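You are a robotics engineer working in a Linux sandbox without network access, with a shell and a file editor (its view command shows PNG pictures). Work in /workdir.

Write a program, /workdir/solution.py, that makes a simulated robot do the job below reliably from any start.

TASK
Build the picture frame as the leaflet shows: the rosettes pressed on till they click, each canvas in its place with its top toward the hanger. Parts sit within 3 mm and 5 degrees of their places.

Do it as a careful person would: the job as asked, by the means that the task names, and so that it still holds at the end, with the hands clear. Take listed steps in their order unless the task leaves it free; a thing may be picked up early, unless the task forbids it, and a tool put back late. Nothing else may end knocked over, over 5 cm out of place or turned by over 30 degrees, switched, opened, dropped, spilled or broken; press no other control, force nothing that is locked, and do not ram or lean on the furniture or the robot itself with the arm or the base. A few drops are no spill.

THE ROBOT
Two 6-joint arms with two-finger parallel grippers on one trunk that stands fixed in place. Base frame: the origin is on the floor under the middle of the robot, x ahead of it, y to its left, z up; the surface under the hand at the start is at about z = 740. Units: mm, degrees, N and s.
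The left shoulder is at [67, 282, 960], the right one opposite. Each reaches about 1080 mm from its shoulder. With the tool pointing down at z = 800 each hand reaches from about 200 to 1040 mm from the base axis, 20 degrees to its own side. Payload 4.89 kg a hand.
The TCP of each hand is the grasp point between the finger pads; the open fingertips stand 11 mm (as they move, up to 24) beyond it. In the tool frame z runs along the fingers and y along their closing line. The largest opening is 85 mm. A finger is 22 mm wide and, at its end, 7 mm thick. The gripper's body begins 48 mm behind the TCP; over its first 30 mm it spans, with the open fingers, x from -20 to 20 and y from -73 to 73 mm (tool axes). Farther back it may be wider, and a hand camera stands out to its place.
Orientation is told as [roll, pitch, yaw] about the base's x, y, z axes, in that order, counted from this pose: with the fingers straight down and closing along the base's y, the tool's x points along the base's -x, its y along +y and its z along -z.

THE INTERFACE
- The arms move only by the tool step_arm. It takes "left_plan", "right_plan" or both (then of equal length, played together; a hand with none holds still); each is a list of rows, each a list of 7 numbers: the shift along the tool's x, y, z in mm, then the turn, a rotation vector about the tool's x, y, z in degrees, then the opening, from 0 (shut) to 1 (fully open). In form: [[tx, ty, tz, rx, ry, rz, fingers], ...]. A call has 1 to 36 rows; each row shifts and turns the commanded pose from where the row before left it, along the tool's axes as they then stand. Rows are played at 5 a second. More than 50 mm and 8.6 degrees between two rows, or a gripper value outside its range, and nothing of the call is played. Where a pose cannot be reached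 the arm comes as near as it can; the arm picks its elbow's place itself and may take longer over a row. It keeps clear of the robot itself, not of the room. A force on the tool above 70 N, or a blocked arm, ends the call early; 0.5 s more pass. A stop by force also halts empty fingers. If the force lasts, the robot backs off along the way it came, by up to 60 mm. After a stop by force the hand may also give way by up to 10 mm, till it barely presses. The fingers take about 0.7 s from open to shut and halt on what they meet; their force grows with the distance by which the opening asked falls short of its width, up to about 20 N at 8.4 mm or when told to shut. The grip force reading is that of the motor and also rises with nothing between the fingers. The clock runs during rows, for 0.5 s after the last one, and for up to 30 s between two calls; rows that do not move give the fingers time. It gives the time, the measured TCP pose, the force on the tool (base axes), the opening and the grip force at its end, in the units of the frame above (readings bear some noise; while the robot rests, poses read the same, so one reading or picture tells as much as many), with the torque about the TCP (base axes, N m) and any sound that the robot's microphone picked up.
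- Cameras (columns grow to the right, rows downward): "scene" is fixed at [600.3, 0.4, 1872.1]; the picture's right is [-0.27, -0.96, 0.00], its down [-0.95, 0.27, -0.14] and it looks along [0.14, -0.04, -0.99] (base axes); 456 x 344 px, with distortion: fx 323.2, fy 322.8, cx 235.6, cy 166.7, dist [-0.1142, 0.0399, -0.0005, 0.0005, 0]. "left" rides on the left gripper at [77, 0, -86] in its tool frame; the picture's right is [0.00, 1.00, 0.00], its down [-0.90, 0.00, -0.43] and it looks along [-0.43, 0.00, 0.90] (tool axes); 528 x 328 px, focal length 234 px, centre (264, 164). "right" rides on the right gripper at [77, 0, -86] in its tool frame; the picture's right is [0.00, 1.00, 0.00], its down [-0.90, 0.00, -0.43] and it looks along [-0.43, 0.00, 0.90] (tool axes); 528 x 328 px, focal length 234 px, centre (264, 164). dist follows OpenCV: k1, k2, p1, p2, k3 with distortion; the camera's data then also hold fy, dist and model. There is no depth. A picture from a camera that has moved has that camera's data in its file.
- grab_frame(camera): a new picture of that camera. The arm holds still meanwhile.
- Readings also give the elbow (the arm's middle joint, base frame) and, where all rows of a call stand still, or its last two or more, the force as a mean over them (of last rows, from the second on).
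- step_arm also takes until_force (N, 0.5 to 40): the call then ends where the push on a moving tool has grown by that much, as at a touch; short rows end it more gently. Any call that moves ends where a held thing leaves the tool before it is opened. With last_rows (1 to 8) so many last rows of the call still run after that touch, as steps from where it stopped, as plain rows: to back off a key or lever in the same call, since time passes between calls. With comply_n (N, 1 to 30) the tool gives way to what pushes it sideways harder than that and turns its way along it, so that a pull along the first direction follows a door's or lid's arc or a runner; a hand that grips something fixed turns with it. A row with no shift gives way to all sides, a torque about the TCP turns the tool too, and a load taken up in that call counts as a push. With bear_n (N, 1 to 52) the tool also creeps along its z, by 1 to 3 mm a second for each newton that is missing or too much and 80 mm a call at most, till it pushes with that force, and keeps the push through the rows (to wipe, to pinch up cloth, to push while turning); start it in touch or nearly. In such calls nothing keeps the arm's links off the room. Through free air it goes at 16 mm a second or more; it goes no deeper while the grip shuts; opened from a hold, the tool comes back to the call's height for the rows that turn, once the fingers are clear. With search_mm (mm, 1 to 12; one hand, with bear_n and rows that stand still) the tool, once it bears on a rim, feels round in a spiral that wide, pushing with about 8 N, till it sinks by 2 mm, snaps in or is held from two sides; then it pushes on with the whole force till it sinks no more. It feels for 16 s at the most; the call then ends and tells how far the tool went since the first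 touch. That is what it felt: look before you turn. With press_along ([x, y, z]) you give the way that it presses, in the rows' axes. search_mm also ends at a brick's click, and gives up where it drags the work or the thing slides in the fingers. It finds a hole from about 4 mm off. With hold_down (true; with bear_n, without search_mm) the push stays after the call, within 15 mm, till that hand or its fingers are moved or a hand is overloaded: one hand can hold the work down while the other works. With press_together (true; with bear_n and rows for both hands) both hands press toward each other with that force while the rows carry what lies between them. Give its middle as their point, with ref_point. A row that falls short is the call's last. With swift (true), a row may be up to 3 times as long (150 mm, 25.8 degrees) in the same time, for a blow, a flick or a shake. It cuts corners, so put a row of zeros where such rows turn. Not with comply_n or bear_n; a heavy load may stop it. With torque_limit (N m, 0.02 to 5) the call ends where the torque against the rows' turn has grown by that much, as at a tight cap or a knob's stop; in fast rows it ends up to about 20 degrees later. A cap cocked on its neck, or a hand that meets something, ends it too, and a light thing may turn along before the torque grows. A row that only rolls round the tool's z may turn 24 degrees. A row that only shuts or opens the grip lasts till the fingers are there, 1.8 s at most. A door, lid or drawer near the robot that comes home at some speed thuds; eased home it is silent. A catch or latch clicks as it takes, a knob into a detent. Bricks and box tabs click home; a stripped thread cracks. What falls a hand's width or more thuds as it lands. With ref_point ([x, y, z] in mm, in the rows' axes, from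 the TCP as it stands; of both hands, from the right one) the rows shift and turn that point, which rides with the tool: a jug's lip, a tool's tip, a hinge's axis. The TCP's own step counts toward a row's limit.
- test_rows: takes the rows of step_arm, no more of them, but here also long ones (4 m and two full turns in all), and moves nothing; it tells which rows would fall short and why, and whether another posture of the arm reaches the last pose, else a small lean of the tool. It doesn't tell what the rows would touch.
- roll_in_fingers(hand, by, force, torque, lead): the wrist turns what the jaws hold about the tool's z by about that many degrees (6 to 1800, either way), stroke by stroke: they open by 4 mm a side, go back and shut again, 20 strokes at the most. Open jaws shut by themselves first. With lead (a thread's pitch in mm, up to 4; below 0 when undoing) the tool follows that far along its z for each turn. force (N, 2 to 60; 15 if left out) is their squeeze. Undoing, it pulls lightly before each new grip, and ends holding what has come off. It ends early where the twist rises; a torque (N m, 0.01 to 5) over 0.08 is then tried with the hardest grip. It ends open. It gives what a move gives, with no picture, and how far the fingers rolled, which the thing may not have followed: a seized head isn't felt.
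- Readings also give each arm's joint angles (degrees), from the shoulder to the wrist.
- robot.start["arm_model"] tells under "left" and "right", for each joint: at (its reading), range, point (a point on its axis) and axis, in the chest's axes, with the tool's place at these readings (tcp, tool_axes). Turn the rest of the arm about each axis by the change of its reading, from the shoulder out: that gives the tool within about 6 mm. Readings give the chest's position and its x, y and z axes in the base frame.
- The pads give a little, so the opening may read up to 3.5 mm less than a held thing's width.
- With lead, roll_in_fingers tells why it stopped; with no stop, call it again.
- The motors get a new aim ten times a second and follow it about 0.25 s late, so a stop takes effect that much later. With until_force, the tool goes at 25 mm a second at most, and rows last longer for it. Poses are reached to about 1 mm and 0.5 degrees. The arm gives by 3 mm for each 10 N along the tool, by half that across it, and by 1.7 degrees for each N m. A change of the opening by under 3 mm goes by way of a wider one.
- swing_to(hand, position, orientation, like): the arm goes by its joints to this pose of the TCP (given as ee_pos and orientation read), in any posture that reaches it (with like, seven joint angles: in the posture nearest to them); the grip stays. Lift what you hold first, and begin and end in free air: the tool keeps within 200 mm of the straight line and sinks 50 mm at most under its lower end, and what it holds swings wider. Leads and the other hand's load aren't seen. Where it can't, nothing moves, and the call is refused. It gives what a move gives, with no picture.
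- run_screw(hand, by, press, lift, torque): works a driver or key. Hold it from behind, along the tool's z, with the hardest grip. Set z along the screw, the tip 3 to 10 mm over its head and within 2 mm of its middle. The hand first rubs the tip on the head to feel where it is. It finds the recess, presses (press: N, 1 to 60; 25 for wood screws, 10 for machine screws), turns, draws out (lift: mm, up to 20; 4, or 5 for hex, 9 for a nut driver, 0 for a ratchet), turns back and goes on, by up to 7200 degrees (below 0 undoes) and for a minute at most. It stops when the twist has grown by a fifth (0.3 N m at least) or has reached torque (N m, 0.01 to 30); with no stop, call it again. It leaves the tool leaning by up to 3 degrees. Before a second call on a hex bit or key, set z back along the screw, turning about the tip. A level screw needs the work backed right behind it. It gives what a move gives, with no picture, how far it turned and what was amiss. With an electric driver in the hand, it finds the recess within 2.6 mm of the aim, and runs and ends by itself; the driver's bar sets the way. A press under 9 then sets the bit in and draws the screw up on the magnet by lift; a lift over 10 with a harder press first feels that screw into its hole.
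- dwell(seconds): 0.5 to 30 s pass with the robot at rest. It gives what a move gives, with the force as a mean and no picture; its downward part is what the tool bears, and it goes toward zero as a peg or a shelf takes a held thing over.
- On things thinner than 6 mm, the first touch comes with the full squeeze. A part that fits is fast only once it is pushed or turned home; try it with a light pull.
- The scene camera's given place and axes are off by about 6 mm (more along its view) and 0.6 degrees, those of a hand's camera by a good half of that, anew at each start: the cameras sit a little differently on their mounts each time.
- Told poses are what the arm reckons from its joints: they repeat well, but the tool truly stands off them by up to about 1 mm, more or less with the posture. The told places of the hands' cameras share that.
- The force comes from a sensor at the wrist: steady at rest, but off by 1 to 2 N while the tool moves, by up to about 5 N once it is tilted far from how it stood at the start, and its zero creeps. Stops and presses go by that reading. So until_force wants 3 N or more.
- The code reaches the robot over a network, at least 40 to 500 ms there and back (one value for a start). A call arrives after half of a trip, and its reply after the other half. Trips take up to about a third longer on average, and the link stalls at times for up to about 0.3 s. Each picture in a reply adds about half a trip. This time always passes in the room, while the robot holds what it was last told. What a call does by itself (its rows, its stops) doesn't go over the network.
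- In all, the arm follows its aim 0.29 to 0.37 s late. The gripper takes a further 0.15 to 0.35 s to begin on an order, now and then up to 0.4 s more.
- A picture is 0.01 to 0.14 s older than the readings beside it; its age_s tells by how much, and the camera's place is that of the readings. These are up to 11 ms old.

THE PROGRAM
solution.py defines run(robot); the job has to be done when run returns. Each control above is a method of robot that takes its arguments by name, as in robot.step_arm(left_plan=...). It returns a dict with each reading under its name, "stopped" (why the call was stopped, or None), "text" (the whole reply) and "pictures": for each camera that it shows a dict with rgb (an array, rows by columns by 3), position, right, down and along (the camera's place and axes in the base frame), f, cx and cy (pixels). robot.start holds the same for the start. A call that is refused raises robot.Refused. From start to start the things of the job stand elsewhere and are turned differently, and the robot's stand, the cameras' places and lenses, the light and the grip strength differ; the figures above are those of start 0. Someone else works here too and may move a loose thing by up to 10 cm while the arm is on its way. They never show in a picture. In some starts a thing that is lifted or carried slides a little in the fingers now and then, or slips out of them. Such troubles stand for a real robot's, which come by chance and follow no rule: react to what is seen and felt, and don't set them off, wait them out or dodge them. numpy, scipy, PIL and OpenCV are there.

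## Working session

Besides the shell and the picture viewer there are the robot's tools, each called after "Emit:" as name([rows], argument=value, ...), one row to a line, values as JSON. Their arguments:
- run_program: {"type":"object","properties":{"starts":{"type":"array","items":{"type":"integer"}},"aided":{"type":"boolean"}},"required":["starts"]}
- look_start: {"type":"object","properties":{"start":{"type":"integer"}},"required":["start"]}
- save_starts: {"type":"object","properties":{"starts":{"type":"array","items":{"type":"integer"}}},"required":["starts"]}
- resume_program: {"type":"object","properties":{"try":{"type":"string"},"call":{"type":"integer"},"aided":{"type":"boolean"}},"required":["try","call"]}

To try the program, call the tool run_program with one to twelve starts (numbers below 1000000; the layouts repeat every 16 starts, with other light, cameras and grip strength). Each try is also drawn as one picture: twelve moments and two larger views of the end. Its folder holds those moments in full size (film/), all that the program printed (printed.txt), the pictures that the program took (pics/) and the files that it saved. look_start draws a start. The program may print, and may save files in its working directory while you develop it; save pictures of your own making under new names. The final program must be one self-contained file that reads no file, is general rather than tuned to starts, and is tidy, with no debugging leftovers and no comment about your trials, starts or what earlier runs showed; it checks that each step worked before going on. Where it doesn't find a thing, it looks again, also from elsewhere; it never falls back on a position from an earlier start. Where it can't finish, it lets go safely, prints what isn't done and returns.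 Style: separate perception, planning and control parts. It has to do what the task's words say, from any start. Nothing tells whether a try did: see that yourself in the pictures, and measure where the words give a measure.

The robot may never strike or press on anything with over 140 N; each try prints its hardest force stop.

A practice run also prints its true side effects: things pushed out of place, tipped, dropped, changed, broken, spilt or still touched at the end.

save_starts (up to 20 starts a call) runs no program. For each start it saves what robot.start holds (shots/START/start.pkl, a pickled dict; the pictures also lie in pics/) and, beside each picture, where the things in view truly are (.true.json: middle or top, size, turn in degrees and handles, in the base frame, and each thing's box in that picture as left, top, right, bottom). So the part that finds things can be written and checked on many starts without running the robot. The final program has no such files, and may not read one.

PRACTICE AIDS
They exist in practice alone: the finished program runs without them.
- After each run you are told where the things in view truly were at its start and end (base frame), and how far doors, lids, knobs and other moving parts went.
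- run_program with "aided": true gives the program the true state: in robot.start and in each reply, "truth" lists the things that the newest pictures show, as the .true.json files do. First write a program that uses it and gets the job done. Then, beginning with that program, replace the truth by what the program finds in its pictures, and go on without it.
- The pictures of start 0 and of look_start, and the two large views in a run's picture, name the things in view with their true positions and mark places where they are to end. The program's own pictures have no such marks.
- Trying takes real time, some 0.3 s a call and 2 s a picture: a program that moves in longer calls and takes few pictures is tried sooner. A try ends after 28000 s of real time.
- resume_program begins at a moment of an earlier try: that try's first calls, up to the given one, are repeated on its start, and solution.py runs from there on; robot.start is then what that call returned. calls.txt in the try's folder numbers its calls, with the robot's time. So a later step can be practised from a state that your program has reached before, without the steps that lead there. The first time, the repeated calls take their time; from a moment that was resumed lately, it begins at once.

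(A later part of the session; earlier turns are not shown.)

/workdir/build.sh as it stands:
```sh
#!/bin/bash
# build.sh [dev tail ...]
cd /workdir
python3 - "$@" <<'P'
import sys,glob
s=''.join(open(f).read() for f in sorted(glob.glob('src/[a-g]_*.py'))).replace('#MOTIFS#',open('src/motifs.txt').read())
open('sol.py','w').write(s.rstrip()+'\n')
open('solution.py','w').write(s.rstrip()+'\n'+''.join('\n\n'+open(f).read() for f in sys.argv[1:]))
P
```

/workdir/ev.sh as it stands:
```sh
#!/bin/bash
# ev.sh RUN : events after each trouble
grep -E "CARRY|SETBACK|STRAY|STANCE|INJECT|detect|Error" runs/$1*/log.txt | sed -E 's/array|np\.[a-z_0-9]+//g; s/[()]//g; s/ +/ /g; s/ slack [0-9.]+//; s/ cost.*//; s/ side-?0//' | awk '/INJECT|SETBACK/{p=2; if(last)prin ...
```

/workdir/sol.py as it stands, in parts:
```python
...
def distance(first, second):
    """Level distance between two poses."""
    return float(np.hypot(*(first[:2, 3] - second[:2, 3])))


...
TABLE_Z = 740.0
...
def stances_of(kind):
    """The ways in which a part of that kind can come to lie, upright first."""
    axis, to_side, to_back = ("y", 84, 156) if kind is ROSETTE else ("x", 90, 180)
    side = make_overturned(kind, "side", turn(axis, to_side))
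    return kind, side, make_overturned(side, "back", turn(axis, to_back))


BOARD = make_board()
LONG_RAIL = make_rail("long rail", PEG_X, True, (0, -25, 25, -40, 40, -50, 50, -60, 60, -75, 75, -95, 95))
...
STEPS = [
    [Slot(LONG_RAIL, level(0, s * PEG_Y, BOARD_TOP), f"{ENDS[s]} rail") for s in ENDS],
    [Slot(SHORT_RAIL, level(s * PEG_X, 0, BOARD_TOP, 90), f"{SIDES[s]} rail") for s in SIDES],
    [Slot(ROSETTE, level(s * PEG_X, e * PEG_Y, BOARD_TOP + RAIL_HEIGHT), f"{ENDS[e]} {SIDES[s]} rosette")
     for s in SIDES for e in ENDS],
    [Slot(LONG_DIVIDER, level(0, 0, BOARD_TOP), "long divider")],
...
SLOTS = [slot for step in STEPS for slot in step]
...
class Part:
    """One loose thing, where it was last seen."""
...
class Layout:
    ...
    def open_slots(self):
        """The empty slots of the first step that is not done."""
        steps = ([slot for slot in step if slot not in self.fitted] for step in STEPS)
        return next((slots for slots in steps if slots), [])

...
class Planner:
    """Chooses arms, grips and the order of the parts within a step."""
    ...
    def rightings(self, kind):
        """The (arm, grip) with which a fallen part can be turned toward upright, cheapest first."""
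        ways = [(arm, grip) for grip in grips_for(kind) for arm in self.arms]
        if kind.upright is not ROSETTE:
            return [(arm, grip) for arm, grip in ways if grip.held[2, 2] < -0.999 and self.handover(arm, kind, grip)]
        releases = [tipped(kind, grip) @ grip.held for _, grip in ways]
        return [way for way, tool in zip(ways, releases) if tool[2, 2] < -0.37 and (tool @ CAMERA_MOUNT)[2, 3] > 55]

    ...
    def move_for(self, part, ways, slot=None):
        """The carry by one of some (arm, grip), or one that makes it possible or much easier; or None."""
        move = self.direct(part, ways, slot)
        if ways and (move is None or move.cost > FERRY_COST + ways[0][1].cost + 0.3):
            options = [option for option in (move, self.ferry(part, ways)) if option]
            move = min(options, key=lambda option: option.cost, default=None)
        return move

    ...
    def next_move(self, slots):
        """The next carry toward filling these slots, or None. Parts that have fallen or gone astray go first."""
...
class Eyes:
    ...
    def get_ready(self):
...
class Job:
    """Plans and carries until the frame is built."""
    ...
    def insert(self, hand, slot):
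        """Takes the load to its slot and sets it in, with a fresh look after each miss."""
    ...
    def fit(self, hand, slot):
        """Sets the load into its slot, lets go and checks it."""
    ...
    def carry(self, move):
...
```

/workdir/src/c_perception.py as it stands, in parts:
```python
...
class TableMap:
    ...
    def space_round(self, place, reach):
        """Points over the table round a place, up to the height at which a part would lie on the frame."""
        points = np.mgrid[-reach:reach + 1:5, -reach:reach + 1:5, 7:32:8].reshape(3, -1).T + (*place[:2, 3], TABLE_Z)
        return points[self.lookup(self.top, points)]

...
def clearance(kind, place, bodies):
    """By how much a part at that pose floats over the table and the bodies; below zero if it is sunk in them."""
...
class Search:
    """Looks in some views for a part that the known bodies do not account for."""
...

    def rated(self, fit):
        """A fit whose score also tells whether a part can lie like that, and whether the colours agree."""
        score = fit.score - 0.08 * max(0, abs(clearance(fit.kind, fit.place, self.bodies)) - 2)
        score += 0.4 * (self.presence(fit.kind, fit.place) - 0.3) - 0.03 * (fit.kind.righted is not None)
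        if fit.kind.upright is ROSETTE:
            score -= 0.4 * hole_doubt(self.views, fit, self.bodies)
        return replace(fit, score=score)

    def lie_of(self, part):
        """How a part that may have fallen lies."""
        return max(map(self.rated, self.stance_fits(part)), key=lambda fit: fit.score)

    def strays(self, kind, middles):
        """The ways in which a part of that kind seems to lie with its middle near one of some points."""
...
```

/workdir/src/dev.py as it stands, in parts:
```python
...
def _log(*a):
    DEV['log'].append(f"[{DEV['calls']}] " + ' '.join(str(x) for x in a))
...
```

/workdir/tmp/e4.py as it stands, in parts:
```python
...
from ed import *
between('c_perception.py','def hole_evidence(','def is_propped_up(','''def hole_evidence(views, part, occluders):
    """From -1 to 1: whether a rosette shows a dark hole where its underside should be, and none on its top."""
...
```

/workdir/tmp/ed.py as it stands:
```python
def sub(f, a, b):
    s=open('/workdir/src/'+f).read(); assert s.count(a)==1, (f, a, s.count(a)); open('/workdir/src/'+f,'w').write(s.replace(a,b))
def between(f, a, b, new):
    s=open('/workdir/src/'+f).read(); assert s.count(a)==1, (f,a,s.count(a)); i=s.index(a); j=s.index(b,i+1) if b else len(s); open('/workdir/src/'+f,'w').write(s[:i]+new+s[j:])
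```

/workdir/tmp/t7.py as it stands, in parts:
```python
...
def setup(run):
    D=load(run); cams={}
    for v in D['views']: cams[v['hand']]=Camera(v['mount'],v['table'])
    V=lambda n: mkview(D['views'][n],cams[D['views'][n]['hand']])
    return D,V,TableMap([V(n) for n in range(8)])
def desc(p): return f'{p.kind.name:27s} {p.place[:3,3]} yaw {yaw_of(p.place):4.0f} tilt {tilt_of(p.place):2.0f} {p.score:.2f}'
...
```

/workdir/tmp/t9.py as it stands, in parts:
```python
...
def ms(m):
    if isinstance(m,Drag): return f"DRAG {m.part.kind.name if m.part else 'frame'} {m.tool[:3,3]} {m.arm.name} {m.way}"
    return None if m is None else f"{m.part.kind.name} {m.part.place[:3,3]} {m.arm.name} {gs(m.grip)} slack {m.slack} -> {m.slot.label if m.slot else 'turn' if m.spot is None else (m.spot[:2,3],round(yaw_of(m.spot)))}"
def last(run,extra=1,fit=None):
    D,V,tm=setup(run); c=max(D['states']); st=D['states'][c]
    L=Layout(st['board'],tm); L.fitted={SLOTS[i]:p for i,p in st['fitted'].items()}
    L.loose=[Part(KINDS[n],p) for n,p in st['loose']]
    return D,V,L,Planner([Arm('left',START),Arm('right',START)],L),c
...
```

```bash
cat /tmp/bash_jobs.1000/55b763f75f51/stdout /tmp/bash_jobs.1000/55b763f75f51/stderr | cut -c1-200
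```

```text
002 003 004 005 006 007 008 009 010 011 012 013 014 015 016 021 022 023 51/ 30   old poppy canvas                [780.7 182.4 740. ] yaw   88 tilt  0 0.94 | poppy canvas                [780.7 182.4 74
51/ 40 W old short rail                  [785.4 -73.9 761.3] yaw  126 tilt  0 0.58 | short rail                  [785.4 -73.9 761.3] yaw  126 tilt  0 0.58 cl -0.0 pr 0.01 8s
51/ 43   old rosette                     [ 685.5 -213.6  740. ] yaw   -5 tilt  0 0.93 | rosette                     [ 685.5 -213.6  740. ] yaw   -5 tilt  0 0.93 cl 0.0 pr 0.30 1s
51/ 46   old short rail                  [785.4 -73.7 761.3] yaw  126 tilt  0 0.83 | short rail                  [785.4 -73.7 761.3] yaw  126 tilt  0 0.83 cl 0.0 pr 0.13 4s
51/ 61 W old short rail                  [785.6 -73.8 761.3] yaw  126 tilt  0 0.53 | - 3s
51/ 64   old rosette                     [ 674.3 -459.   740. ] yaw   12 tilt  0 0.82 | rosette                     [ 674.3 -459.   740. ] yaw   12 tilt  0 0.82 cl 0.0 pr 0.07 1s
51/ 67   old rosette                     [ 685.6 -213.6  740. ] yaw   -5 tilt  0 0.95 | rosette                     [ 685.6 -213.6  740. ] yaw   -5 tilt  0 0.95 cl 0.0 pr 0.30 1s
51/ 70   old short rail                  [785.4 -73.8 761.3] yaw  126 tilt  0 0.84 | short rail                  [785.4 -73.8 761.3] yaw  126 tilt  0 0.84 cl -0.0 pr 0.14 4s
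51/ 86   old rosette                     [ 680.1 -213.5  753.4] yaw   -4 tilt  0 0.08 | rosette                     [ 680.1 -213.5  753.4] yaw   -4 tilt  0 0.08 cl -0.0 pr -0.25 4s
51/101   old rosette                     [ 668.  -459.7  753.4] yaw    3 tilt  0 0.08 | rosette                     [ 668.  -459.7  753.4] yaw    3 tilt  0 0.08 cl -0.0 pr -0.31 3s
51/116 W old rosette                     [876.7 -33.9 750.2] yaw   -0 tilt  0 0.55 | rosette                     [876.7 -33.9 750.2] yaw   -0 tilt  0 0.55 cl 0.0 pr 0.23 4s
51/119   old rosette                     [876.6 -33.5 750.2] yaw    0 tilt  0 0.85 | rosette                     [876.6 -33.5 750.2] yaw    0 tilt  0 0.85 cl 0.0 pr 0.46 4s
51/133   old long divider                [699.8  -1.2 740. ] yaw  -90 tilt  0 0.49 | long divider                [699.8  -1.2 740. ] yaw  -90 tilt  0 0.49 cl 0.0 pr 0.06 4s
51/150   old short divider               [1026.6 -372.4  740. ] yaw    0 tilt  0 0.69 | short divider               [1026.6 -372.4  740. ] yaw    0 tilt  0 0.69 cl 0.0 pr -0.01 1s
51/158   old short divider               [ 960.3 -459.9  740. ] yaw  162 tilt  0 0.63 | short divider               [ 960.3 -459.9  740. ] yaw  162 tilt  0 0.63 cl 0.0 pr -0.01 3s
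51/176   old short divider               [700.5  20.7 740. ] yaw   75 tilt  0 0.82 | short divider               [700.5  20.7 740. ] yaw   75 tilt  0 0.82 cl 0.0 pr 0.32 1s
51/220 W old sunflower canvas            [849.6 -38.7 768.2] yaw  -91 tilt  0 0.06 | sunflower canvas on its side [839.6 -42.  768.2] yaw  -86 tilt  0 0.15 cl -0.0 pr 0.02 12s
51/212 W old sunflower canvas            [ 786.4 -694.   740. ] yaw  180 tilt  0 0.18 | sunflower canvas on its back [1023.1  349.9  740. ] yaw  -79 tilt  0 0.79 cl 0.0 pr 0.27 19s
51/234 W old sunflower canvas            [850.6  78.6 767.7] yaw  -84 tilt  0 0.22 | sunflower canvas            [850.6  78.6 767.7] yaw  -84 tilt  0 0.22 cl -0.0 pr -0.28 11s
51/226 W old sunflower canvas            [ 789.7 -705.7  740. ] yaw  177 tilt  0 0.33 | sunflower canvas on its back [1023.   349.8  740. ] yaw  101 tilt  0 0.83 cl 0.0 pr 0.26 14s
51/237   old hill canvas                 [939.5 240.4 740. ] yaw  -45 tilt  0 0.91 | hill canvas                 [939.5 240.4 740. ] yaw  -45 tilt  0 0.91 cl 0.0 pr 0.45 1s
51/240   old sunflower canvas            [ 792.7 -728.7  740. ] yaw -170 tilt  0 0.08 | sunflower canvas            [ 792.7 -728.7  740. ] yaw -170 tilt  0 0.08 cl 0.0 pr 0.08 6s
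51/256 W old sunflower canvas            [889.8  86.7 768.6] yaw   -3 tilt  0 0.11 | sunflower canvas on its side [886.6   5.3 768.7] yaw  179 tilt  0 0.13 cl 0.0 pr -0.19 16s
51/248 W old sunflower canvas            [ 835.3 -691.5  740. ] yaw  180 tilt  0 0.25 | sunflower canvas            [ 835.3 -691.5  740. ] yaw  180 tilt  0 0.25 cl 0.0 pr 0.02 15s
51/267 W old sunflower canvas            [885.5  66.4 768.6] yaw    0 tilt  0 0.15 | sunflower canvas on its back [885.5  66.4 768.6] yaw -180 tilt  0 0.18 cl -0.0 pr -0.26 19s
51/259 W old sunflower canvas            [ 786.5 -705.6  740. ] yaw  180 tilt  0 0.22 | sunflower canvas on its back [1023.2  350.   740. ] yaw  101 tilt  0 0.81 cl 0.0 pr 0.27 22s
51/278 W old sunflower canvas            [927.1  45.  768.7] yaw   99 tilt  0 0.06 | sunflower canvas on its back [861.9 -25.1 768.8] yaw   91 tilt  0 0.15 cl 0.0 pr -0.07 15s
51/270 W old sunflower canvas            [ 797.7 -705.8  740. ] yaw  178 tilt  0 0.28 | sunflower canvas on its back [1023.3  350.   740. ] yaw  -79 tilt  0 0.74 cl 0.0 pr 0.26 21s
51/289 W old sunflower canvas            [885.6  91.8 768.6] yaw   -0 tilt  0 0.10 | sunflower canvas on its side [856.4 -23.2 768.8] yaw   94 tilt  0 0.17 cl 0.0 pr -0.16 18s
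51/281 W old sunflower canvas            [ 817.3 -716.4  753.1] yaw -160 tilt 18 0.11 | sunflower canvas on its back [1022.9  350.1  740. ] yaw  101 tilt  0 0.72 cl 0.0 pr 0.26 24s
51/300 W old sunflower canvas            [849.3  38.5 768.7] yaw  -97 tilt  0 0.08 | sunflower canvas on its back [863.9 -25.8 768.8] yaw  -91 tilt  0 0.17 cl 0.0 pr -0.09 22s
51/292 W old sunflower canvas            [ 785.4 -705.1  740. ] yaw  180 tilt  0 0.21 | sunflower canvas on its back [1023.3  349.9  740. ] yaw  -79 tilt  0 0.80 cl 0.0 pr 0.26 25s
51/311 W old sunflower canvas            [890.   89.3 768.6] yaw   -2 tilt  0 0.09 | sunflower canvas on its back [898.4  -3.1 768.7] yaw   -0 tilt  0 0.14 cl 0.0 pr -0.18 17s
51/303 W old sunflower canvas            [ 782.7 -718.8  740. ] yaw  125 tilt  0 0.11 | sunflower canvas on its back [1022.9  350.   740. ] yaw  101 tilt  0 0.83 cl 0.0 pr 0.27 19s
51/322 W old sunflower canvas            [851.6 -27.7 768.8] yaw  -97 tilt  0 0.08 | sunflower canvas on its side [840.1 -27.3 768.8] yaw   95 tilt  0 0.13 cl -0.0 pr -0.03 17s
51/314 W old sunflower canvas            [ 790.9 -701.8  766.3] yaw  120 tilt 43 0.19 | sunflower canvas            [ 790.9 -701.8  766.3] yaw  120 tilt 43 0.19 cl -0.3 pr 0.37 15s
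51/333 W old sunflower canvas            [898.6  -3.1 768.7] yaw  179 tilt  0 0.11 | sunflower canvas on its back [898.6  -3.1 768.7] yaw  179 tilt  0 0.18 cl 0.0 pr -0.19 15s
51/325 W old sunflower canvas            [ 786.3 -705.3  740. ] yaw -180 tilt  0 0.21 | sunflower canvas on its back [1023.6  350.   740. ] yaw  -79 tilt  0 0.74 cl 0.0 pr 0.27 17s
51/344 W old sunflower canvas            [854.   36.8 768.7] yaw  -90 tilt  0 0.09 | sunflower canvas on its back [861.4 -23.1 768.8] yaw   84 tilt  0 0.16 cl -0.0 pr -0.02 12s
51/336 W old sunflower canvas            [ 881.5 -697.5  740. ] yaw -154 tilt  0 0.08 | sunflower canvas on its back [1023.2  350.   740. ] yaw  101 tilt  0 0.84 cl 0.0 pr 0.27 18s
51/355 W old sunflower canvas            [898.4  -3.1 768.7] yaw   -0 tilt  0 0.05 | sunflower canvas on its back [898.4  -3.1 768.7] yaw   -0 tilt  0 0.11 cl 0.0 pr -0.20 14s
51/347 W old sunflower canvas            [ 824.8 -717.5  740. ] yaw -150 tilt  0 0.11 | sunflower canvas            [ 824.8 -717.6  740. ] yaw -150 tilt  0 0.11 cl 0.0 pr 0.12 15s
51/366 W old sunflower canvas            [889.4  72.8 768.6] yaw   -2 tilt  0 0.04 | sunflower canvas on its side [858.2 -22.7 768.8] yaw  -90 tilt  0 0.15 cl 0.0 pr -0.16 14s
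51/358 W old sunflower canvas            [ 752.3 -729.   740. ] yaw -160 tilt  0 0.05 | sunflower canvas on its back [1023.1  349.7  740. ] yaw  101 tilt  0 0.79 cl 0.0 pr 0.27 14s
51/377 W old sunflower canvas            [885.4  66.6 768.6] yaw   -0 tilt  0 0.12 | sunflower canvas on its back [885.4  66.6 768.6] yaw  180 tilt  0 0.16 cl -0.0 pr -0.27 10s
51/369 W old sunflower canvas            [ 772.8 -704.3  740. ] yaw -179 tilt  0 0.13 | sunflower canvas on its back [1023.  350.  740.] yaw  -79 tilt  0 0.81 cl 0.0 pr 0.27 13s
51/388 W old sunflower canvas            [898.    0.2 768.7] yaw -174 tilt  0 0.05 | sunflower canvas on its side [898.   12.  768.7] yaw -180 tilt  0 0.12 cl 0.0 pr -0.24 11s
51/380 W old sunflower canvas            [ 828.6 -716.6  740. ] yaw -150 tilt  0 0.12 | sunflower canvas on its back [1023.4  350.2  740. ] yaw  101 tilt  0 0.69 cl 0.0 pr 0.27 18s
51/399 W old sunflower canvas            [897.    5.2 768.7] yaw  179 tilt  0 0.05 | sunflower canvas on its side [887.2   8.4 768.7] yaw -173 tilt  0 0.15 cl 0.0 pr -0.20 13s
51/391 W old sunflower canvas            [ 742.3 -694.   740. ] yaw  180 tilt  0 0.27 | sunflower canvas on its back [1023.2  349.9  740. ] yaw  101 tilt  0 0.79 cl 0.0 pr 0.28 18s
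51/410 W old sunflower canvas            [886.6  88.1 768.6] yaw    1 tilt  0 0.07 | sunflower canvas on its side [886.9  12.  768.7] yaw  180 tilt  0 0.10 cl -0.0 pr -0.22 10s
51/402 W old sunflower canvas            [ 788.9 -704.8  740. ] yaw  177 tilt  0 0.32 | sunflower canvas on its back [1023.1  350.   740. ] yaw  101 tilt  0 0.84 cl 0.0 pr 0.28 13s
51/413   old sunflower canvas            [ 793.1 -727.1  740. ] yaw -169 tilt  0 0.09 | sunflower canvas            [ 793.1 -727.1  740. ] yaw -169 tilt  0 0.09 cl 0.0 pr 0.07 4s
51/424 W old sunflower canvas            [898.8  -3.2 768.8] yaw  179 tilt  0 0.06 | sunflower canvas on its side [891.2 -12.3 768.7] yaw   -1 tilt  0 0.17 cl -0.0 pr -0.24 11s
51/416 W old sunflower canvas            [ 818.9 -715.3  740. ] yaw -156 tilt  0 0.09 | sunflower canvas            [ 818.9 -715.2  740. ] yaw -156 tilt  0 0.10 cl 0.0 pr 0.13 10s
64/ 30   old rosette                     [ 939.8 -396.6  740. ] yaw  -13 tilt  0 0.97 | rosette                     [ 939.8 -396.6  740. ] yaw  -13 tilt  0 0.97 cl 0.0 pr 0.53 2s
64/ 35 W old long rail on its side       [885.3 233.4 757.4] yaw   58 tilt  0 0.43 | long rail on its side       [885.3 233.4 757.4] yaw   58 tilt  0 0.43 cl -0.0 pr 0.36 14s
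64/ 38   old long rail                   [872.8 209.7 757.4] yaw   58 tilt  0 0.41 | long rail                   [872.8 209.7 757.4] yaw   58 tilt  0 0.41 cl -0.0 pr 0.33 16s
64/ 49 W old long rail                   [874.3 212.7 757.4] yaw   60 tilt  0 0.48 | long rail                   [874.3 212.7 757.4] yaw   60 tilt  0 0.48 cl -0.0 pr 0.34 5s
64/ 52   old long rail on its side       [880.6 216.8 757.4] yaw   62 tilt  0 0.41 | long rail on its side       [880.6 216.8 757.4] yaw   62 tilt  0 0.41 cl -0.0 pr 0.33 12s
64/ 63   old long rail                   [879.4 219.9 757.4] yaw   59 tilt  0 0.31 | long rail                   [879.4 219.9 757.4] yaw   59 tilt  0 0.31 cl -0.0 pr 0.33 13s
64/ 74   old long rail                   [877.9 215.6 757.4] yaw   61 tilt  0 0.33 | long rail                   [877.9 215.6 757.4] yaw   61 tilt  0 0.33 cl -0.0 pr 0.32 13s
64/ 85 W old long rail on its side       [874.7 212.3 757.4] yaw -119 tilt  0 0.50 | long rail on its side       [874.7 212.3 757.4] yaw -119 tilt  0 0.50 cl -0.0 pr 0.41 6s
64/ 88   old long rail                   [877.3 214.2 757.4] yaw -118 tilt  0 0.38 | long rail                   [877.3 214.2 757.4] yaw -118 tilt  0 0.38 cl -0.0 pr 0.31 12s
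64/ 99   old long rail on its side       [880.6 216.7 757.4] yaw   62 tilt  0 0.38 | long rail on its side       [880.6 216.7 757.4] yaw   62 tilt  0 0.38 cl -0.0 pr 0.32 12s
64/110 W old long rail on its side       [874.8 212.4 757.4] yaw -119 tilt  0 0.47 | long rail on its side       [874.8 212.4 757.4] yaw -119 tilt  0 0.47 cl -0.0 pr 0.38 6s
64/113   old long rail on its side       [880.5 216.9 757.4] yaw   62 tilt  0 0.40 | long rail on its side       [880.5 216.9 757.4] yaw   62 tilt  0 0.40 cl -0.0 pr 0.33 14s
64/124 W old long rail on its side       [875.3 212.1 757.4] yaw -119 tilt  0 0.50 | long rail on its side       [875.3 212.1 757.4] yaw -119 tilt  0 0.50 cl -0.0 pr 0.40 8s
64/127   old long rail on its side       [880.6 217.1 757.4] yaw   62 tilt  0 0.38 | long rail on its side       [880.6 217.1 757.4] yaw   62 tilt  0 0.38 cl -0.0 pr 0.32 15s
64/138   old long rail on its side       [881.9 218.4 757.4] yaw   62 tilt  0 0.34 | long rail on its side       [881.9 218.4 757.4] yaw   62 tilt  0 0.34 cl -0.0 pr 0.32 18s
64/149 W old long rail on its side       [874.8 212.2 757.4] yaw -119 tilt  0 0.49 | long rail on its side       [874.8 212.2 757.4] yaw -119 tilt  0 0.49 cl -0.0 pr 0.40 12s
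64/152   old long rail on its side       [881.  216.9 757.4] yaw   62 tilt  0 0.42 | long rail on its side       [881.  216.9 757.4] yaw   62 tilt  0 0.42 cl -0.0 pr 0.32 19s
64/157 W old long rail on its back       [877.8 206.5 757.4] yaw -119 tilt  0 0.39 | long rail on its back       [877.8 206.5 757.4] yaw -119 tilt  0 0.39 cl -0.0 pr 0.23 21s
64/160   old long rail on its side       [882.2 215.1 757.4] yaw   61 tilt  0 0.35 | long rail on its side       [882.2 215.1 757.4] yaw   61 tilt  0 0.35 cl -0.0 pr 0.31 16s
64/171 W old long rail on its side       [876.1 211.2 757.4] yaw -120 tilt  0 0.49 | long rail on its side       [876.1 211.2 757.4] yaw -120 tilt  0 0.49 cl -0.0 pr 0.39 9s
64/174   old long rail on its side       [882.6 216.1 757.4] yaw   61 tilt  0 0.39 | long rail on its side       [882.6 216.1 757.4] yaw   61 tilt  0 0.39 cl -0.0 pr 0.32 17s
64/185 W old long rail on its side       [876.1 211.5 757.4] yaw -120 tilt  0 0.54 | long rail on its side       [876.1 211.5 757.4] yaw -120 tilt  0 0.54 cl -0.0 pr 0.39 9s
64/188   old long rail on its side       [882.4 215.7 757.4] yaw   61 tilt  0 0.39 | long rail on its side       [882.4 215.7 757.4] yaw   61 tilt  0 0.39 cl -0.0 pr 0.32 18s
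64/199 W old long rail                   [875.7 211.4 757.4] yaw   60 tilt  0 0.44 | long rail                   [875.7 211.4 757.4] yaw   60 tilt  0 0.47 cl -0.0 pr 0.33 8s
64/202   old long rail                   [879.8 218.2 757.4] yaw   57 tilt  0 0.34 | long rail                   [879.8 218.2 757.4] yaw   57 tilt  0 0.34 cl -0.0 pr 0.32 18s
64/213 W old long rail on its back       [876.2 211.2 757.4] yaw   63 tilt  0 0.46 | long rail on its back       [876.2 211.2 757.4] yaw   63 tilt  0 0.46 cl -0.0 pr 0.28 9s
64/216   old long rail                   [879.2 213.5 757.4] yaw   61 tilt  0 0.37 | long rail                   [879.2 213.5 757.4] yaw   61 tilt  0 0.37 cl -0.0 pr 0.30 17s

real	10m28.607s
user	16m4.877s
sys	0m1.294s
```

```bash
cd /workdir && python3 - <<'P'
import sys; sys.path.insert(0,'tmp')
from ed import *
sub('c_perception.py','''    def rated(self, fit):
        """A fit whose score also tells whether a part can lie like that, and whether the colours agree."""
        score = fit.score - 0.08 * max(0, abs(clearance(fit.kind, fit.place, self.bodies)) - 2)
''','''    def implausibility(self, part):
        """How badly a part floats or is sunk in something. It may have knocked one loose thing aside."""
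        def misfit(bodies):
            return 0.08 * max(0, abs(clearance(part.kind, part.place, bodies)) - 2)

        near = [body for body in self.bodies if distance(body[1], part.place) < 350]
        costs = [misfit(near)]
        for i, (shape, place) in enumerate(near):
            if costs[0] > 0.12 and shape is not BOARD.shape and place[2, 3] < TABLE_Z + 1:
                costs.append(0.12 + misfit(near[:i] + near[i + 1:]))
        return min(costs)

    def rated(self, fit):
        """A fit whose score also tells whether a part can lie like that, and whether the colours agree."""
        score = fit.score - self.implausibility(fit)
''')
P
./build.sh src/dev.py src/inject.py
cat > tmp/t16.py <<'P'
from t9 import *
D,V,tm=setup('023_start64')
for key in ((38,39,40),(52,53,54),(63,64,65),(88,89,90)):
    s=[s for s in D['stances'] if tuple(s['views'])==key][0]; S=Search([V(n) for n in key],occ(s),tm)
    part=Part(KINDS[s['kind']],s['place']); t=time.time(); print('from',desc(part))
    f=S.lie_of(part); print('  ',desc(f),round(S.implausibility(f),2),round(time.time()-t))
    if f.score<0.7:
        for f in S.strays(LONG_RAIL,tm.space_round(part.place,50)): print('     ',desc(f),round(S.implausibility(f),2))
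P
cd tmp && cat t9.py | head -40 && time python3 t16.py
```

```text
"""replays the planner on the last state of a run that ended with 'no way'"""
import sys,time; sys.path.insert(0,'/workdir'); sys.path.insert(0,'/workdir/tmp')
from t7 import *
START=pickle.load(open('/workdir/shots/0/start.pkl','rb'))
def gs(g):
    y,l=yaw_and_lean(g.approach); return f"x{apply(g.held,(0,0,24))[0]:.0f} yaw{y:.0f} lean{l[1]:.0f} side{l[0]:.0f} w{g.width:.0f} c{g.cost:.1f}"
def ms(m):
    if isinstance(m,Drag): return f"DRAG {m.part.kind.name if m.part else 'frame'} {m.tool[:3,3]} {m.arm.name} {m.way}"
    return None if m is None else f"{m.part.kind.name} {m.part.place[:3,3]} {m.arm.name} {gs(m.grip)} slack {m.slack} -> {m.slot.label if m.slot else 'turn' if m.spot is None else (m.spot[:2,3],round(yaw_of(m.spot)))}"
def last(run,extra=1,fit=None):
    D,V,tm=setup(run); c=max(D['states']); st=D['states'][c]
    L=Layout(st['board'],tm); L.fitted={SLOTS[i]:p for i,p in st['fitted'].items()}
    L.loose=[Part(KINDS[n],p) for n,p in st['loose']]
    return D,V,L,Planner([Arm('left',START),Arm('right',START)],L),c
def case(n):
    D,V,L,P,c=last(f'021_start{n}')
    after=[s for s in D['stances'] if D['views'][s['views'][0]]['call']>c and len(s['views'])==3 and s['result'][2]>0.5]
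    def replace_with(s,old):
        L.loose.remove(old); L.loose.append(Part(KINDS[s['result'][0]],s['result'][1]))
    line=[l for l in open(f'/workdir/runs/021_start{n}/log.txt') if 'CARRY' in l][-1]
    xy=np.array(line.split('[')[2].split(']')[0].split(),float); old=min(L.loose,key=lambda p:np.linalg.norm(p.place[:2,3]-xy))
    if n==69:
        L.loose.remove(old); L.fitted[SLOTS[0]]=SLOTS[0].seat
    elif n==48: replace_with(after[0],old)
    else: L.loose.remove(old); L.fitted[next(s for s in L.open_slots())]=L.open_slots()[0].seat
    return D,V,L,P
if __name__=='__main__':
    for n in map(int,sys.argv[1:]):
        D,V,L,P=case(n); t=time.time()
        print(n,[desc(p) for p in L.loose if p.kind.upright in [s.kind for s in L.open_slots()]])
        print('   ',ms(P.next_move(L.open_slots())),f'{time.time()-t:.1f}s')
from long rail on its side       [885.3 233.4 757.4] yaw   58 tilt  0 1.00
   long rail                   [873.  210.5 754.3] yaw   59 tilt  7 0.69 0.12 5
      long rail                   [873.  210.5 754.3] yaw   59 tilt  7 0.69 0.12
      long rail                   [873.  210.5 754.3] yaw   59 tilt  7 0.69 0.12
      long rail on its side       [898.5 253.  757.4] yaw -119 tilt  0 0.31 0.0
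from long rail                   [874.3 212.7 757.4] yaw   60 tilt  0 1.00
   long rail                   [873.3 210.9 754.5] yaw   59 tilt  7 0.62 0.12 5
      long rail                   [873.3 210.9 754.5] yaw   59 tilt  7 0.62 0.12
      long rail                   [873.3 210.9 754.5] yaw   59 tilt  7 0.62 0.12
from long rail                   [874.9 209.1 740. ] yaw   59 tilt  0 1.00
   long rail                   [873.3 210.9 754.4] yaw   59 tilt  7 0.64 0.12 3
      long rail                   [873.3 210.9 754.4] yaw   59 tilt  7 0.64 0.12
      long rail                   [873.3 210.9 754.4] yaw   59 tilt  7 0.64 0.12
from long rail on its side       [874.7 212.3 757.4] yaw -119 tilt  0 1.00
   long rail                   [877.3 214.2 757.4] yaw -118 tilt  0 0.38 0.0 4
      long rail                   [873.1 210.6 754. ] yaw   59 tilt  7 0.69 0.12
      long rail                   [873.1 210.6 754. ] yaw   59 tilt  7 0.68 0.12
real	1m4.119s
user	1m3.769s
sys	0m0.320s
```

```bash
cd /workdir/tmp && cat > t16.py <<'P'
from t9 import *
D,V,L,P,c=last('023_start64')
print(c,[s.label for s in L.fitted])
key=(38,39,40)
s=[s for s in D['stances'] if tuple(s['views'])==key][0]; S=Search([V(n) for n in key],occ(s),tm:=L.table_map)
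f=S.lie_of(Part(KINDS[s['kind']],s['place']))
for p in L.loose: print(desc(p))
L.loose=[Part(KINDS[n],p) for n,p in s['occ'] if p[2,3]<741 and n!='board']+[f]
L.fitted={}
print([desc(p) for p in L.loose if p.kind is LONG_RAIL])
for a in P.arms: a.leaflet=tm.leaflet
t=time.time(); print(ms(P.next_move(L.open_slots())),time.time()-t)
P
python3 t16.py; cd ..; W=160 ./ev.sh 023_start64 | head -30
```

```text
350 ['bottom rail']
short rail                  [ 936.4 -231.6  740. ] yaw    2 tilt  0 1.00
short rail                  [ 918.1 -325.2  740. ] yaw  139 tilt  0 1.00
hill canvas                 [750.9 298.2 740. ] yaw -106 tilt  0 1.00
palm canvas                 [981.6 160.6 740. ] yaw   88 tilt  0 1.00
sunflower canvas            [1007.5  363.4  740. ] yaw  -40 tilt  0 1.00
harbour canvas              [725.9 186.6 740. ] yaw  136 tilt  0 1.00
cat canvas                  [867.  259.8 740. ] yaw    3 tilt  0 1.00
poppy canvas                [891.1 164.7 740. ] yaw  132 tilt  0 1.00
long divider                [1040.1   37.6  740. ] yaw   94 tilt  0 1.00
short divider               [ 717.1 -511.2  740. ] yaw   74 tilt  0 1.00
short divider               [ 751.2 -367.3  740. ] yaw   58 tilt  0 1.00
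rosette                     [ 975.3 -494.   740. ] yaw    7 tilt  0 1.00
rosette                     [ 723.9 -266.9  740. ] yaw   11 tilt  0 1.00
rosette                     [ 786.5 -266.6  740. ] yaw   -5 tilt  0 1.00
rosette                     [ 939.8 -396.6  740. ] yaw  -13 tilt  0 1.00
long rail on its side       [881.  216.9 757.4] yaw   62 tilt  0 1.00
['long rail                   [873.  210.5 754.3] yaw   59 tilt  7 0.69']
long rail [873.  210.5 754.3] left x-50 yaw0 lean0 side0 w23 c0.5 slack 14.0 -> bottom rail 0.43036985397338867
[51] CARRY long rail [714.2 -80.5] left x-50 yaw0 lean0 w23 -> bottom rail
[66] INJECT hem
[66] CARRY DRAG rosette [ 883.51 -435.22 772.7 ] right [65.3 46.22 0. ]
[80] STANCE rosette [30, 31, 32] [ 940. -397.] z0.0 tilt 0 0.97
[80] CARRY long rail [780.67 -14.81] right x88 yaw0 lean37 w23 -> top rail
[89] INJECT long rail part level [857. 238.]
[90] SETBACK the long rail has left the fingers
[92] detect []
[94] detect []
[96] detect []
[96] STRAY long rail [35, 36, 37] ['long rail on its back', [887.02, 223.71, 757.4 ], -123, 'tilt', 0, 0.39, 'long rail on its back', [887. , 223.69, 757.4 ], -
[104] STANCE long rail on its back [38, 39, 40] [883. 229.] z17.4 tilt 0 0.35
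[104] STRAY long rail [38, 39, 40] ['long rail on its side', [882.44, 220.53, 757.4 ], 62, 'tilt', 0, 0.39, 'long rail', [872.82, 209.67, 757.4 ], 58, 'tilt', 0
[121] detect []
[123] detect []
[125] detect []
[127] detect []
[127] STRAY long rail [49, 50, 51] ['long rail', [874.33, 212.72, 757.4 ], 60, 'tilt', 0, 0.48]
[134] STANCE long rail on its side [52, 53, 54] [881. 217.] z17.4 tilt 0 0.41
[134] STRAY long rail [52, 53, 54] ['long rail on its side', [880.57, 216.81, 757.4 ], 62, 'tilt', 0, 0.41, 'long rail on its side', [880.86, 216.86, 757.4 ], 6
[151] detect ['long rail', [875.0, 209.0], 59, 0.64]
[158] STANCE long rail [63, 64, 65] [879. 216.] z17.4 tilt 0 0.30
[158] STRAY long rail [63, 64, 65] ['long rail', [879.38, 219.94, 757.4 ], 59, 'tilt', 0, 0.31, 'long rail', [878.23, 216.04, 757.4 ], 62, 'tilt', 0, 0.3]
[175] detect ['long rail', [874.0, 209.0], 59, 0.67]
[182] STANCE long rail [74, 75, 76] [878. 216.] z17.4 tilt 0 0.33
[182] STRAY long rail [74, 75, 76] ['long rail on its side', [881.92, 229.89, 757.4 ], -124, 'tilt', 0, 0.31, 'long rail', [878.99, 219.88, 757.4 ], 58, 'tilt',
[199] detect []
[201] detect []
[203] detect []
[205] detect []
```

```bash
cd /workdir && cat > src/exp2.py <<'P'
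# ---- experiment: turn a canvas face down with the righting skill, then let the job find and right it ----
def _flip(job, rng):
    L, P = job.layout, job.planner
    canvases = [p for p in L.loose if p.kind.motif]
    for i in rng.permutation(len(canvases)):
        part = canvases[i]; kind = part.kind; part.kind = stances_of(kind)[2]
        if P.move_for(part, P.rightings(part.kind)): break
        part.kind = kind
    else: return None
    _log('INJECT flip', kind.name)
    for _ in range(6):
        part = next(p for p in L.loose if p.kind.upright is kind)
        if not part.kind.righted: break
        job.carry(P.move_for(part, P.rightings(part.kind)))
    return kind
def _exp(job):
    job.eyes.get_ready(); job.planner = Planner([h.arm for h in job.hands], job.layout)
    kind = _flip(job, np.random.default_rng(int(abs(job.hands.left.camera.mount[0, 3] * 1e4))))
    print('flipped', kind.name)
    slot = next(s for s in SLOTS if s.kind is kind)
    STEPS[:] = [[slot]]
    job.eyes.inspect = lambda hand: None
    _b(job)
_b = Job.build
Job.build = _exp
P
./build.sh src/dev.py src/exp2.py
```

```text
(no output)
```

Emit:
run_program(starts=[32,37,42], aided=true)

```text
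start 32: the program ran to its end; ended at 525 s after 176 calls; force stops 0; side effects: none; picture: runs/024_start32/film.png
truly, at the start (base frame, mm): backing board middle [906.0, -50.0, 754.0], turned -90.0 degrees; long frame rail middle [715.0, -81.0, 747.0], turned -85.0 degrees; short frame rail middle [936.0, -232.0, 747.0], turned 2.0 degrees; long frame rail middle [782.0, -15.0, 747.0], turned -89.0 degrees; short frame rail middle [917.0, -326.0, 747.0], turned -41.0 degrees; long divider middle [1041.0, 38.0, 746.0], turned -86.0 degrees; short divider middle [751.0, -367.0, 746.0], turned -122.0 degrees; short divider middle [716.0, -512.0, 746.0], turned 74.0 degrees; small hill canvas middle [751.0, 299.0, 749.0], turned -105.0 degrees; small palm canvas middle [982.0, 162.0, 749.0], turned 88.0 degrees; small sunflower canvas middle [1008.0, 365.0, 749.0], turned -40.0 degrees; small harbour canvas middle [726.0, 188.0, 749.0], turned 136.0 degrees; small cat canvas middle [867.0, 262.0, 749.0], turned 4.0 degrees; small poppy canvas middle [891.0, 165.0, 749.0], turned 132.0 degrees; corner rosette middle [787.0, -267.0, 747.0], turned -52.0 degrees; corner rosette middle [975.0, -495.0, 747.0], turned 52.0 degrees
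truly, at the end (base frame, mm): backing board middle [906.0, -50.0, 754.0], turned -90.0 degrees; long frame rail middle [715.0, -81.0, 747.0], turned -85.0 degrees; short frame rail middle [936.0, -232.0, 747.0], turned 2.0 degrees; long frame rail middle [782.0, -15.0, 747.0], turned -89.0 degrees; short frame rail middle [917.0, -326.0, 747.0], turned -41.0 degrees; long divider middle [1041.0, 38.0, 746.0], turned -86.0 degrees; short divider middle [751.0, -367.0, 746.0], turned -122.0 degrees; short divider middle [716.0, -512.0, 746.0], turned 74.0 degrees; small hill canvas middle [751.0, 299.0, 749.0], turned -105.0 degrees; small palm canvas middle [982.0, 162.0, 749.0], turned 88.0 degrees; small sunflower canvas middle [1008.0, 365.0, 749.0], turned -40.0 degrees; small harbour canvas middle [726.0, 188.0, 749.0], turned 136.0 degrees; small cat canvas middle [867.0, 262.0, 749.0], turned 4.0 degrees; small poppy canvas middle [863.0, -130.0, 760.0], turned -90.0 degrees; corner rosette middle [787.0, -267.0, 747.0], turned -52.0 degrees; corner rosette middle [975.0, -495.0, 747.0], turned 52.0 degrees
flipped poppy canvas
the poppy canvas is not where it was
the poppy canvas lies the other way up
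not done: bottom rail, top rail, left rail, right rail, bottom left rosette, top left rosette, bottom right rosette, top right rosette, long divider, left short divider, right short divider, hill canvas, palm canvas, sunflower canvas, harbour canvas, cat canvas
calls 176 views 49 real 680s (steps 570 pics 73 cpu 39 mem 258)

start 37: the program ran to its end; ended at 242 s after 109 calls; force stops 0; side effects: none; picture: runs/024_start37/film.png
truly, at the start (base frame, mm): backing board middle [844.0, -28.0, 754.0], turned -88.0 degrees; long frame rail middle [651.0, -118.0, 747.0], turned -89.0 degrees; short frame rail middle [699.0, -363.0, 747.0], turned 71.0 degrees; long frame rail middle [707.0, -58.0, 747.0], turned -89.0 degrees; short frame rail middle [885.0, -279.0, 747.0], turned -12.0 degrees; long divider middle [990.0, -104.0, 746.0], turned 81.0 degrees; short divider middle [1019.0, -302.0, 746.0], turned 108.0 degrees; short divider middle [1006.0, -440.0, 746.0], turned 80.0 degrees; small hill canvas middle [925.0, 383.0, 749.0], turned 161.0 degrees; small palm canvas middle [663.0, 145.0, 749.0], turned 11.0 degrees; small sunflower canvas middle [990.0, 135.0, 749.0], turned -94.0 degrees; small harbour canvas middle [961.0, 280.0, 749.0], turned -91.0 degrees; small cat canvas middle [876.0, 201.0, 749.0], turned 110.0 degrees; small poppy canvas middle [693.0, 259.0, 749.0], turned 151.0 degrees; corner rosette middle [773.0, -401.0, 747.0], turned 89.0 degrees; corner rosette middle [768.0, -543.0, 747.0], turned -170.0 degrees
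truly, at the end (base frame, mm): backing board middle [844.0, -28.0, 754.0], turned -88.0 degrees; long frame rail middle [651.0, -118.0, 747.0], turned -89.0 degrees; short frame rail middle [697.0, -454.0, 747.0], turned 72.0 degrees; long frame rail middle [707.0, -58.0, 747.0], turned -89.0 degrees; short frame rail middle [885.0, -279.0, 747.0], turned -12.0 degrees; long divider middle [990.0, -104.0, 746.0], turned 81.0 degrees; short divider middle [1019.0, -302.0, 746.0], turned 108.0 degrees; short divider middle [1006.0, -440.0, 746.0], turned 80.0 degrees; small hill canvas middle [925.0, 383.0, 749.0], turned 161.0 degrees; small palm canvas middle [663.0, 145.0, 749.0], turned 11.0 degrees; small sunflower canvas middle [990.0, 135.0, 749.0], turned -94.0 degrees; small harbour canvas middle [961.0, 280.0, 749.0], turned -91.0 degrees; small cat canvas middle [803.0, -30.0, 760.0], turned -89.0 degrees; small poppy canvas middle [693.0, 259.0, 749.0], turned 151.0 degrees; corner rosette middle [773.0, -401.0, 747.0], turned 89.0 degrees; corner rosette middle [768.0, -543.0, 747.0], turned -170.0 degrees
flipped cat canvas
not done: bottom rail, top rail, left rail, right rail, bottom left rosette, top left rosette, bottom right rosette, top right rosette, long divider, left short divider, right short divider, hill canvas, palm canvas, sunflower canvas, harbour canvas, poppy canvas
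calls 109 views 34 real 345s (steps 282 pics 40 cpu 23 mem 260)

start 42: the program ran to its end; ended at 212 s after 92 calls; force stops 0; side effects: none; picture: runs/024_start42/film.png
truly, at the start (base frame, mm): backing board middle [864.0, 10.0, 754.0], turned -85.0 degrees; long frame rail middle [654.0, 20.0, 747.0], turned -87.0 degrees; short frame rail middle [738.0, -221.0, 747.0], turned 178.0 degrees; long frame rail middle [728.0, -1.0, 747.0], turned 93.0 degrees; short frame rail middle [961.0, -215.0, 747.0], turned 29.0 degrees; long divider middle [1030.0, 74.0, 746.0], turned 86.0 degrees; short divider middle [932.0, -305.0, 746.0], turned -175.0 degrees; short divider middle [740.0, -480.0, 746.0], turned -27.0 degrees; small hill canvas middle [848.0, 309.0, 749.0], turned -107.0 degrees; small palm canvas middle [686.0, 228.0, 749.0], turned -7.0 degrees; small sunflower canvas middle [943.0, 274.0, 749.0], turned -89.0 degrees; small harbour canvas middle [663.0, 326.0, 749.0], turned -100.0 degrees; small cat canvas middle [882.0, 424.0, 749.0], turned 153.0 degrees; small poppy canvas middle [1039.0, 310.0, 749.0], turned -67.0 degrees; corner rosette middle [726.0, -171.0, 747.0], turned 64.0 degrees; corner rosette middle [751.0, -381.0, 747.0], turned -145.0 degrees
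truly, at the end (base frame, mm): backing board middle [864.0, 10.0, 754.0], turned -85.0 degrees; long frame rail middle [654.0, 20.0, 747.0], turned -87.0 degrees; short frame rail middle [738.0, -221.0, 747.0], turned 178.0 degrees; long frame rail middle [728.0, -1.0, 747.0], turned 93.0 degrees; short frame rail middle [961.0, -215.0, 747.0], turned 29.0 degrees; long divider middle [1030.0, 74.0, 746.0], turned 86.0 degrees; short divider middle [932.0, -305.0, 746.0], turned -175.0 degrees; short divider middle [740.0, -480.0, 746.0], turned -27.0 degrees; small hill canvas middle [848.0, 309.0, 749.0], turned -107.0 degrees; small palm canvas middle [686.0, 228.0, 749.0], turned -7.0 degrees; small sunflower canvas middle [688.0, -284.0, 765.0], turned 150.0 degrees; small harbour canvas middle [663.0, 326.0, 749.0], turned -100.0 degrees; small cat canvas middle [882.0, 424.0, 749.0], turned 153.0 degrees; small poppy canvas middle [1039.0, 310.0, 749.0], turned -67.0 degrees; corner rosette middle [726.0, -171.0, 747.0], turned 64.0 degrees; corner rosette middle [751.0, -381.0, 747.0], turned -145.0 degrees
the job was broken off: Setback('the left hand did not get the sunflower canvas on its side')
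something is in the way of the sunflower canvas on its side
not done: bottom rail, top rail, left rail, right rail, bottom left rosette, top left rosette, bottom right rosette, top right rosette, long divider, left short divider, right short divider, hill canvas, palm canvas, sunflower canvas, harbour canvas, cat canvas, poppy canvas
calls 92 views 28 real 298s (steps 240 pics 33 cpu 25 mem 259)
```

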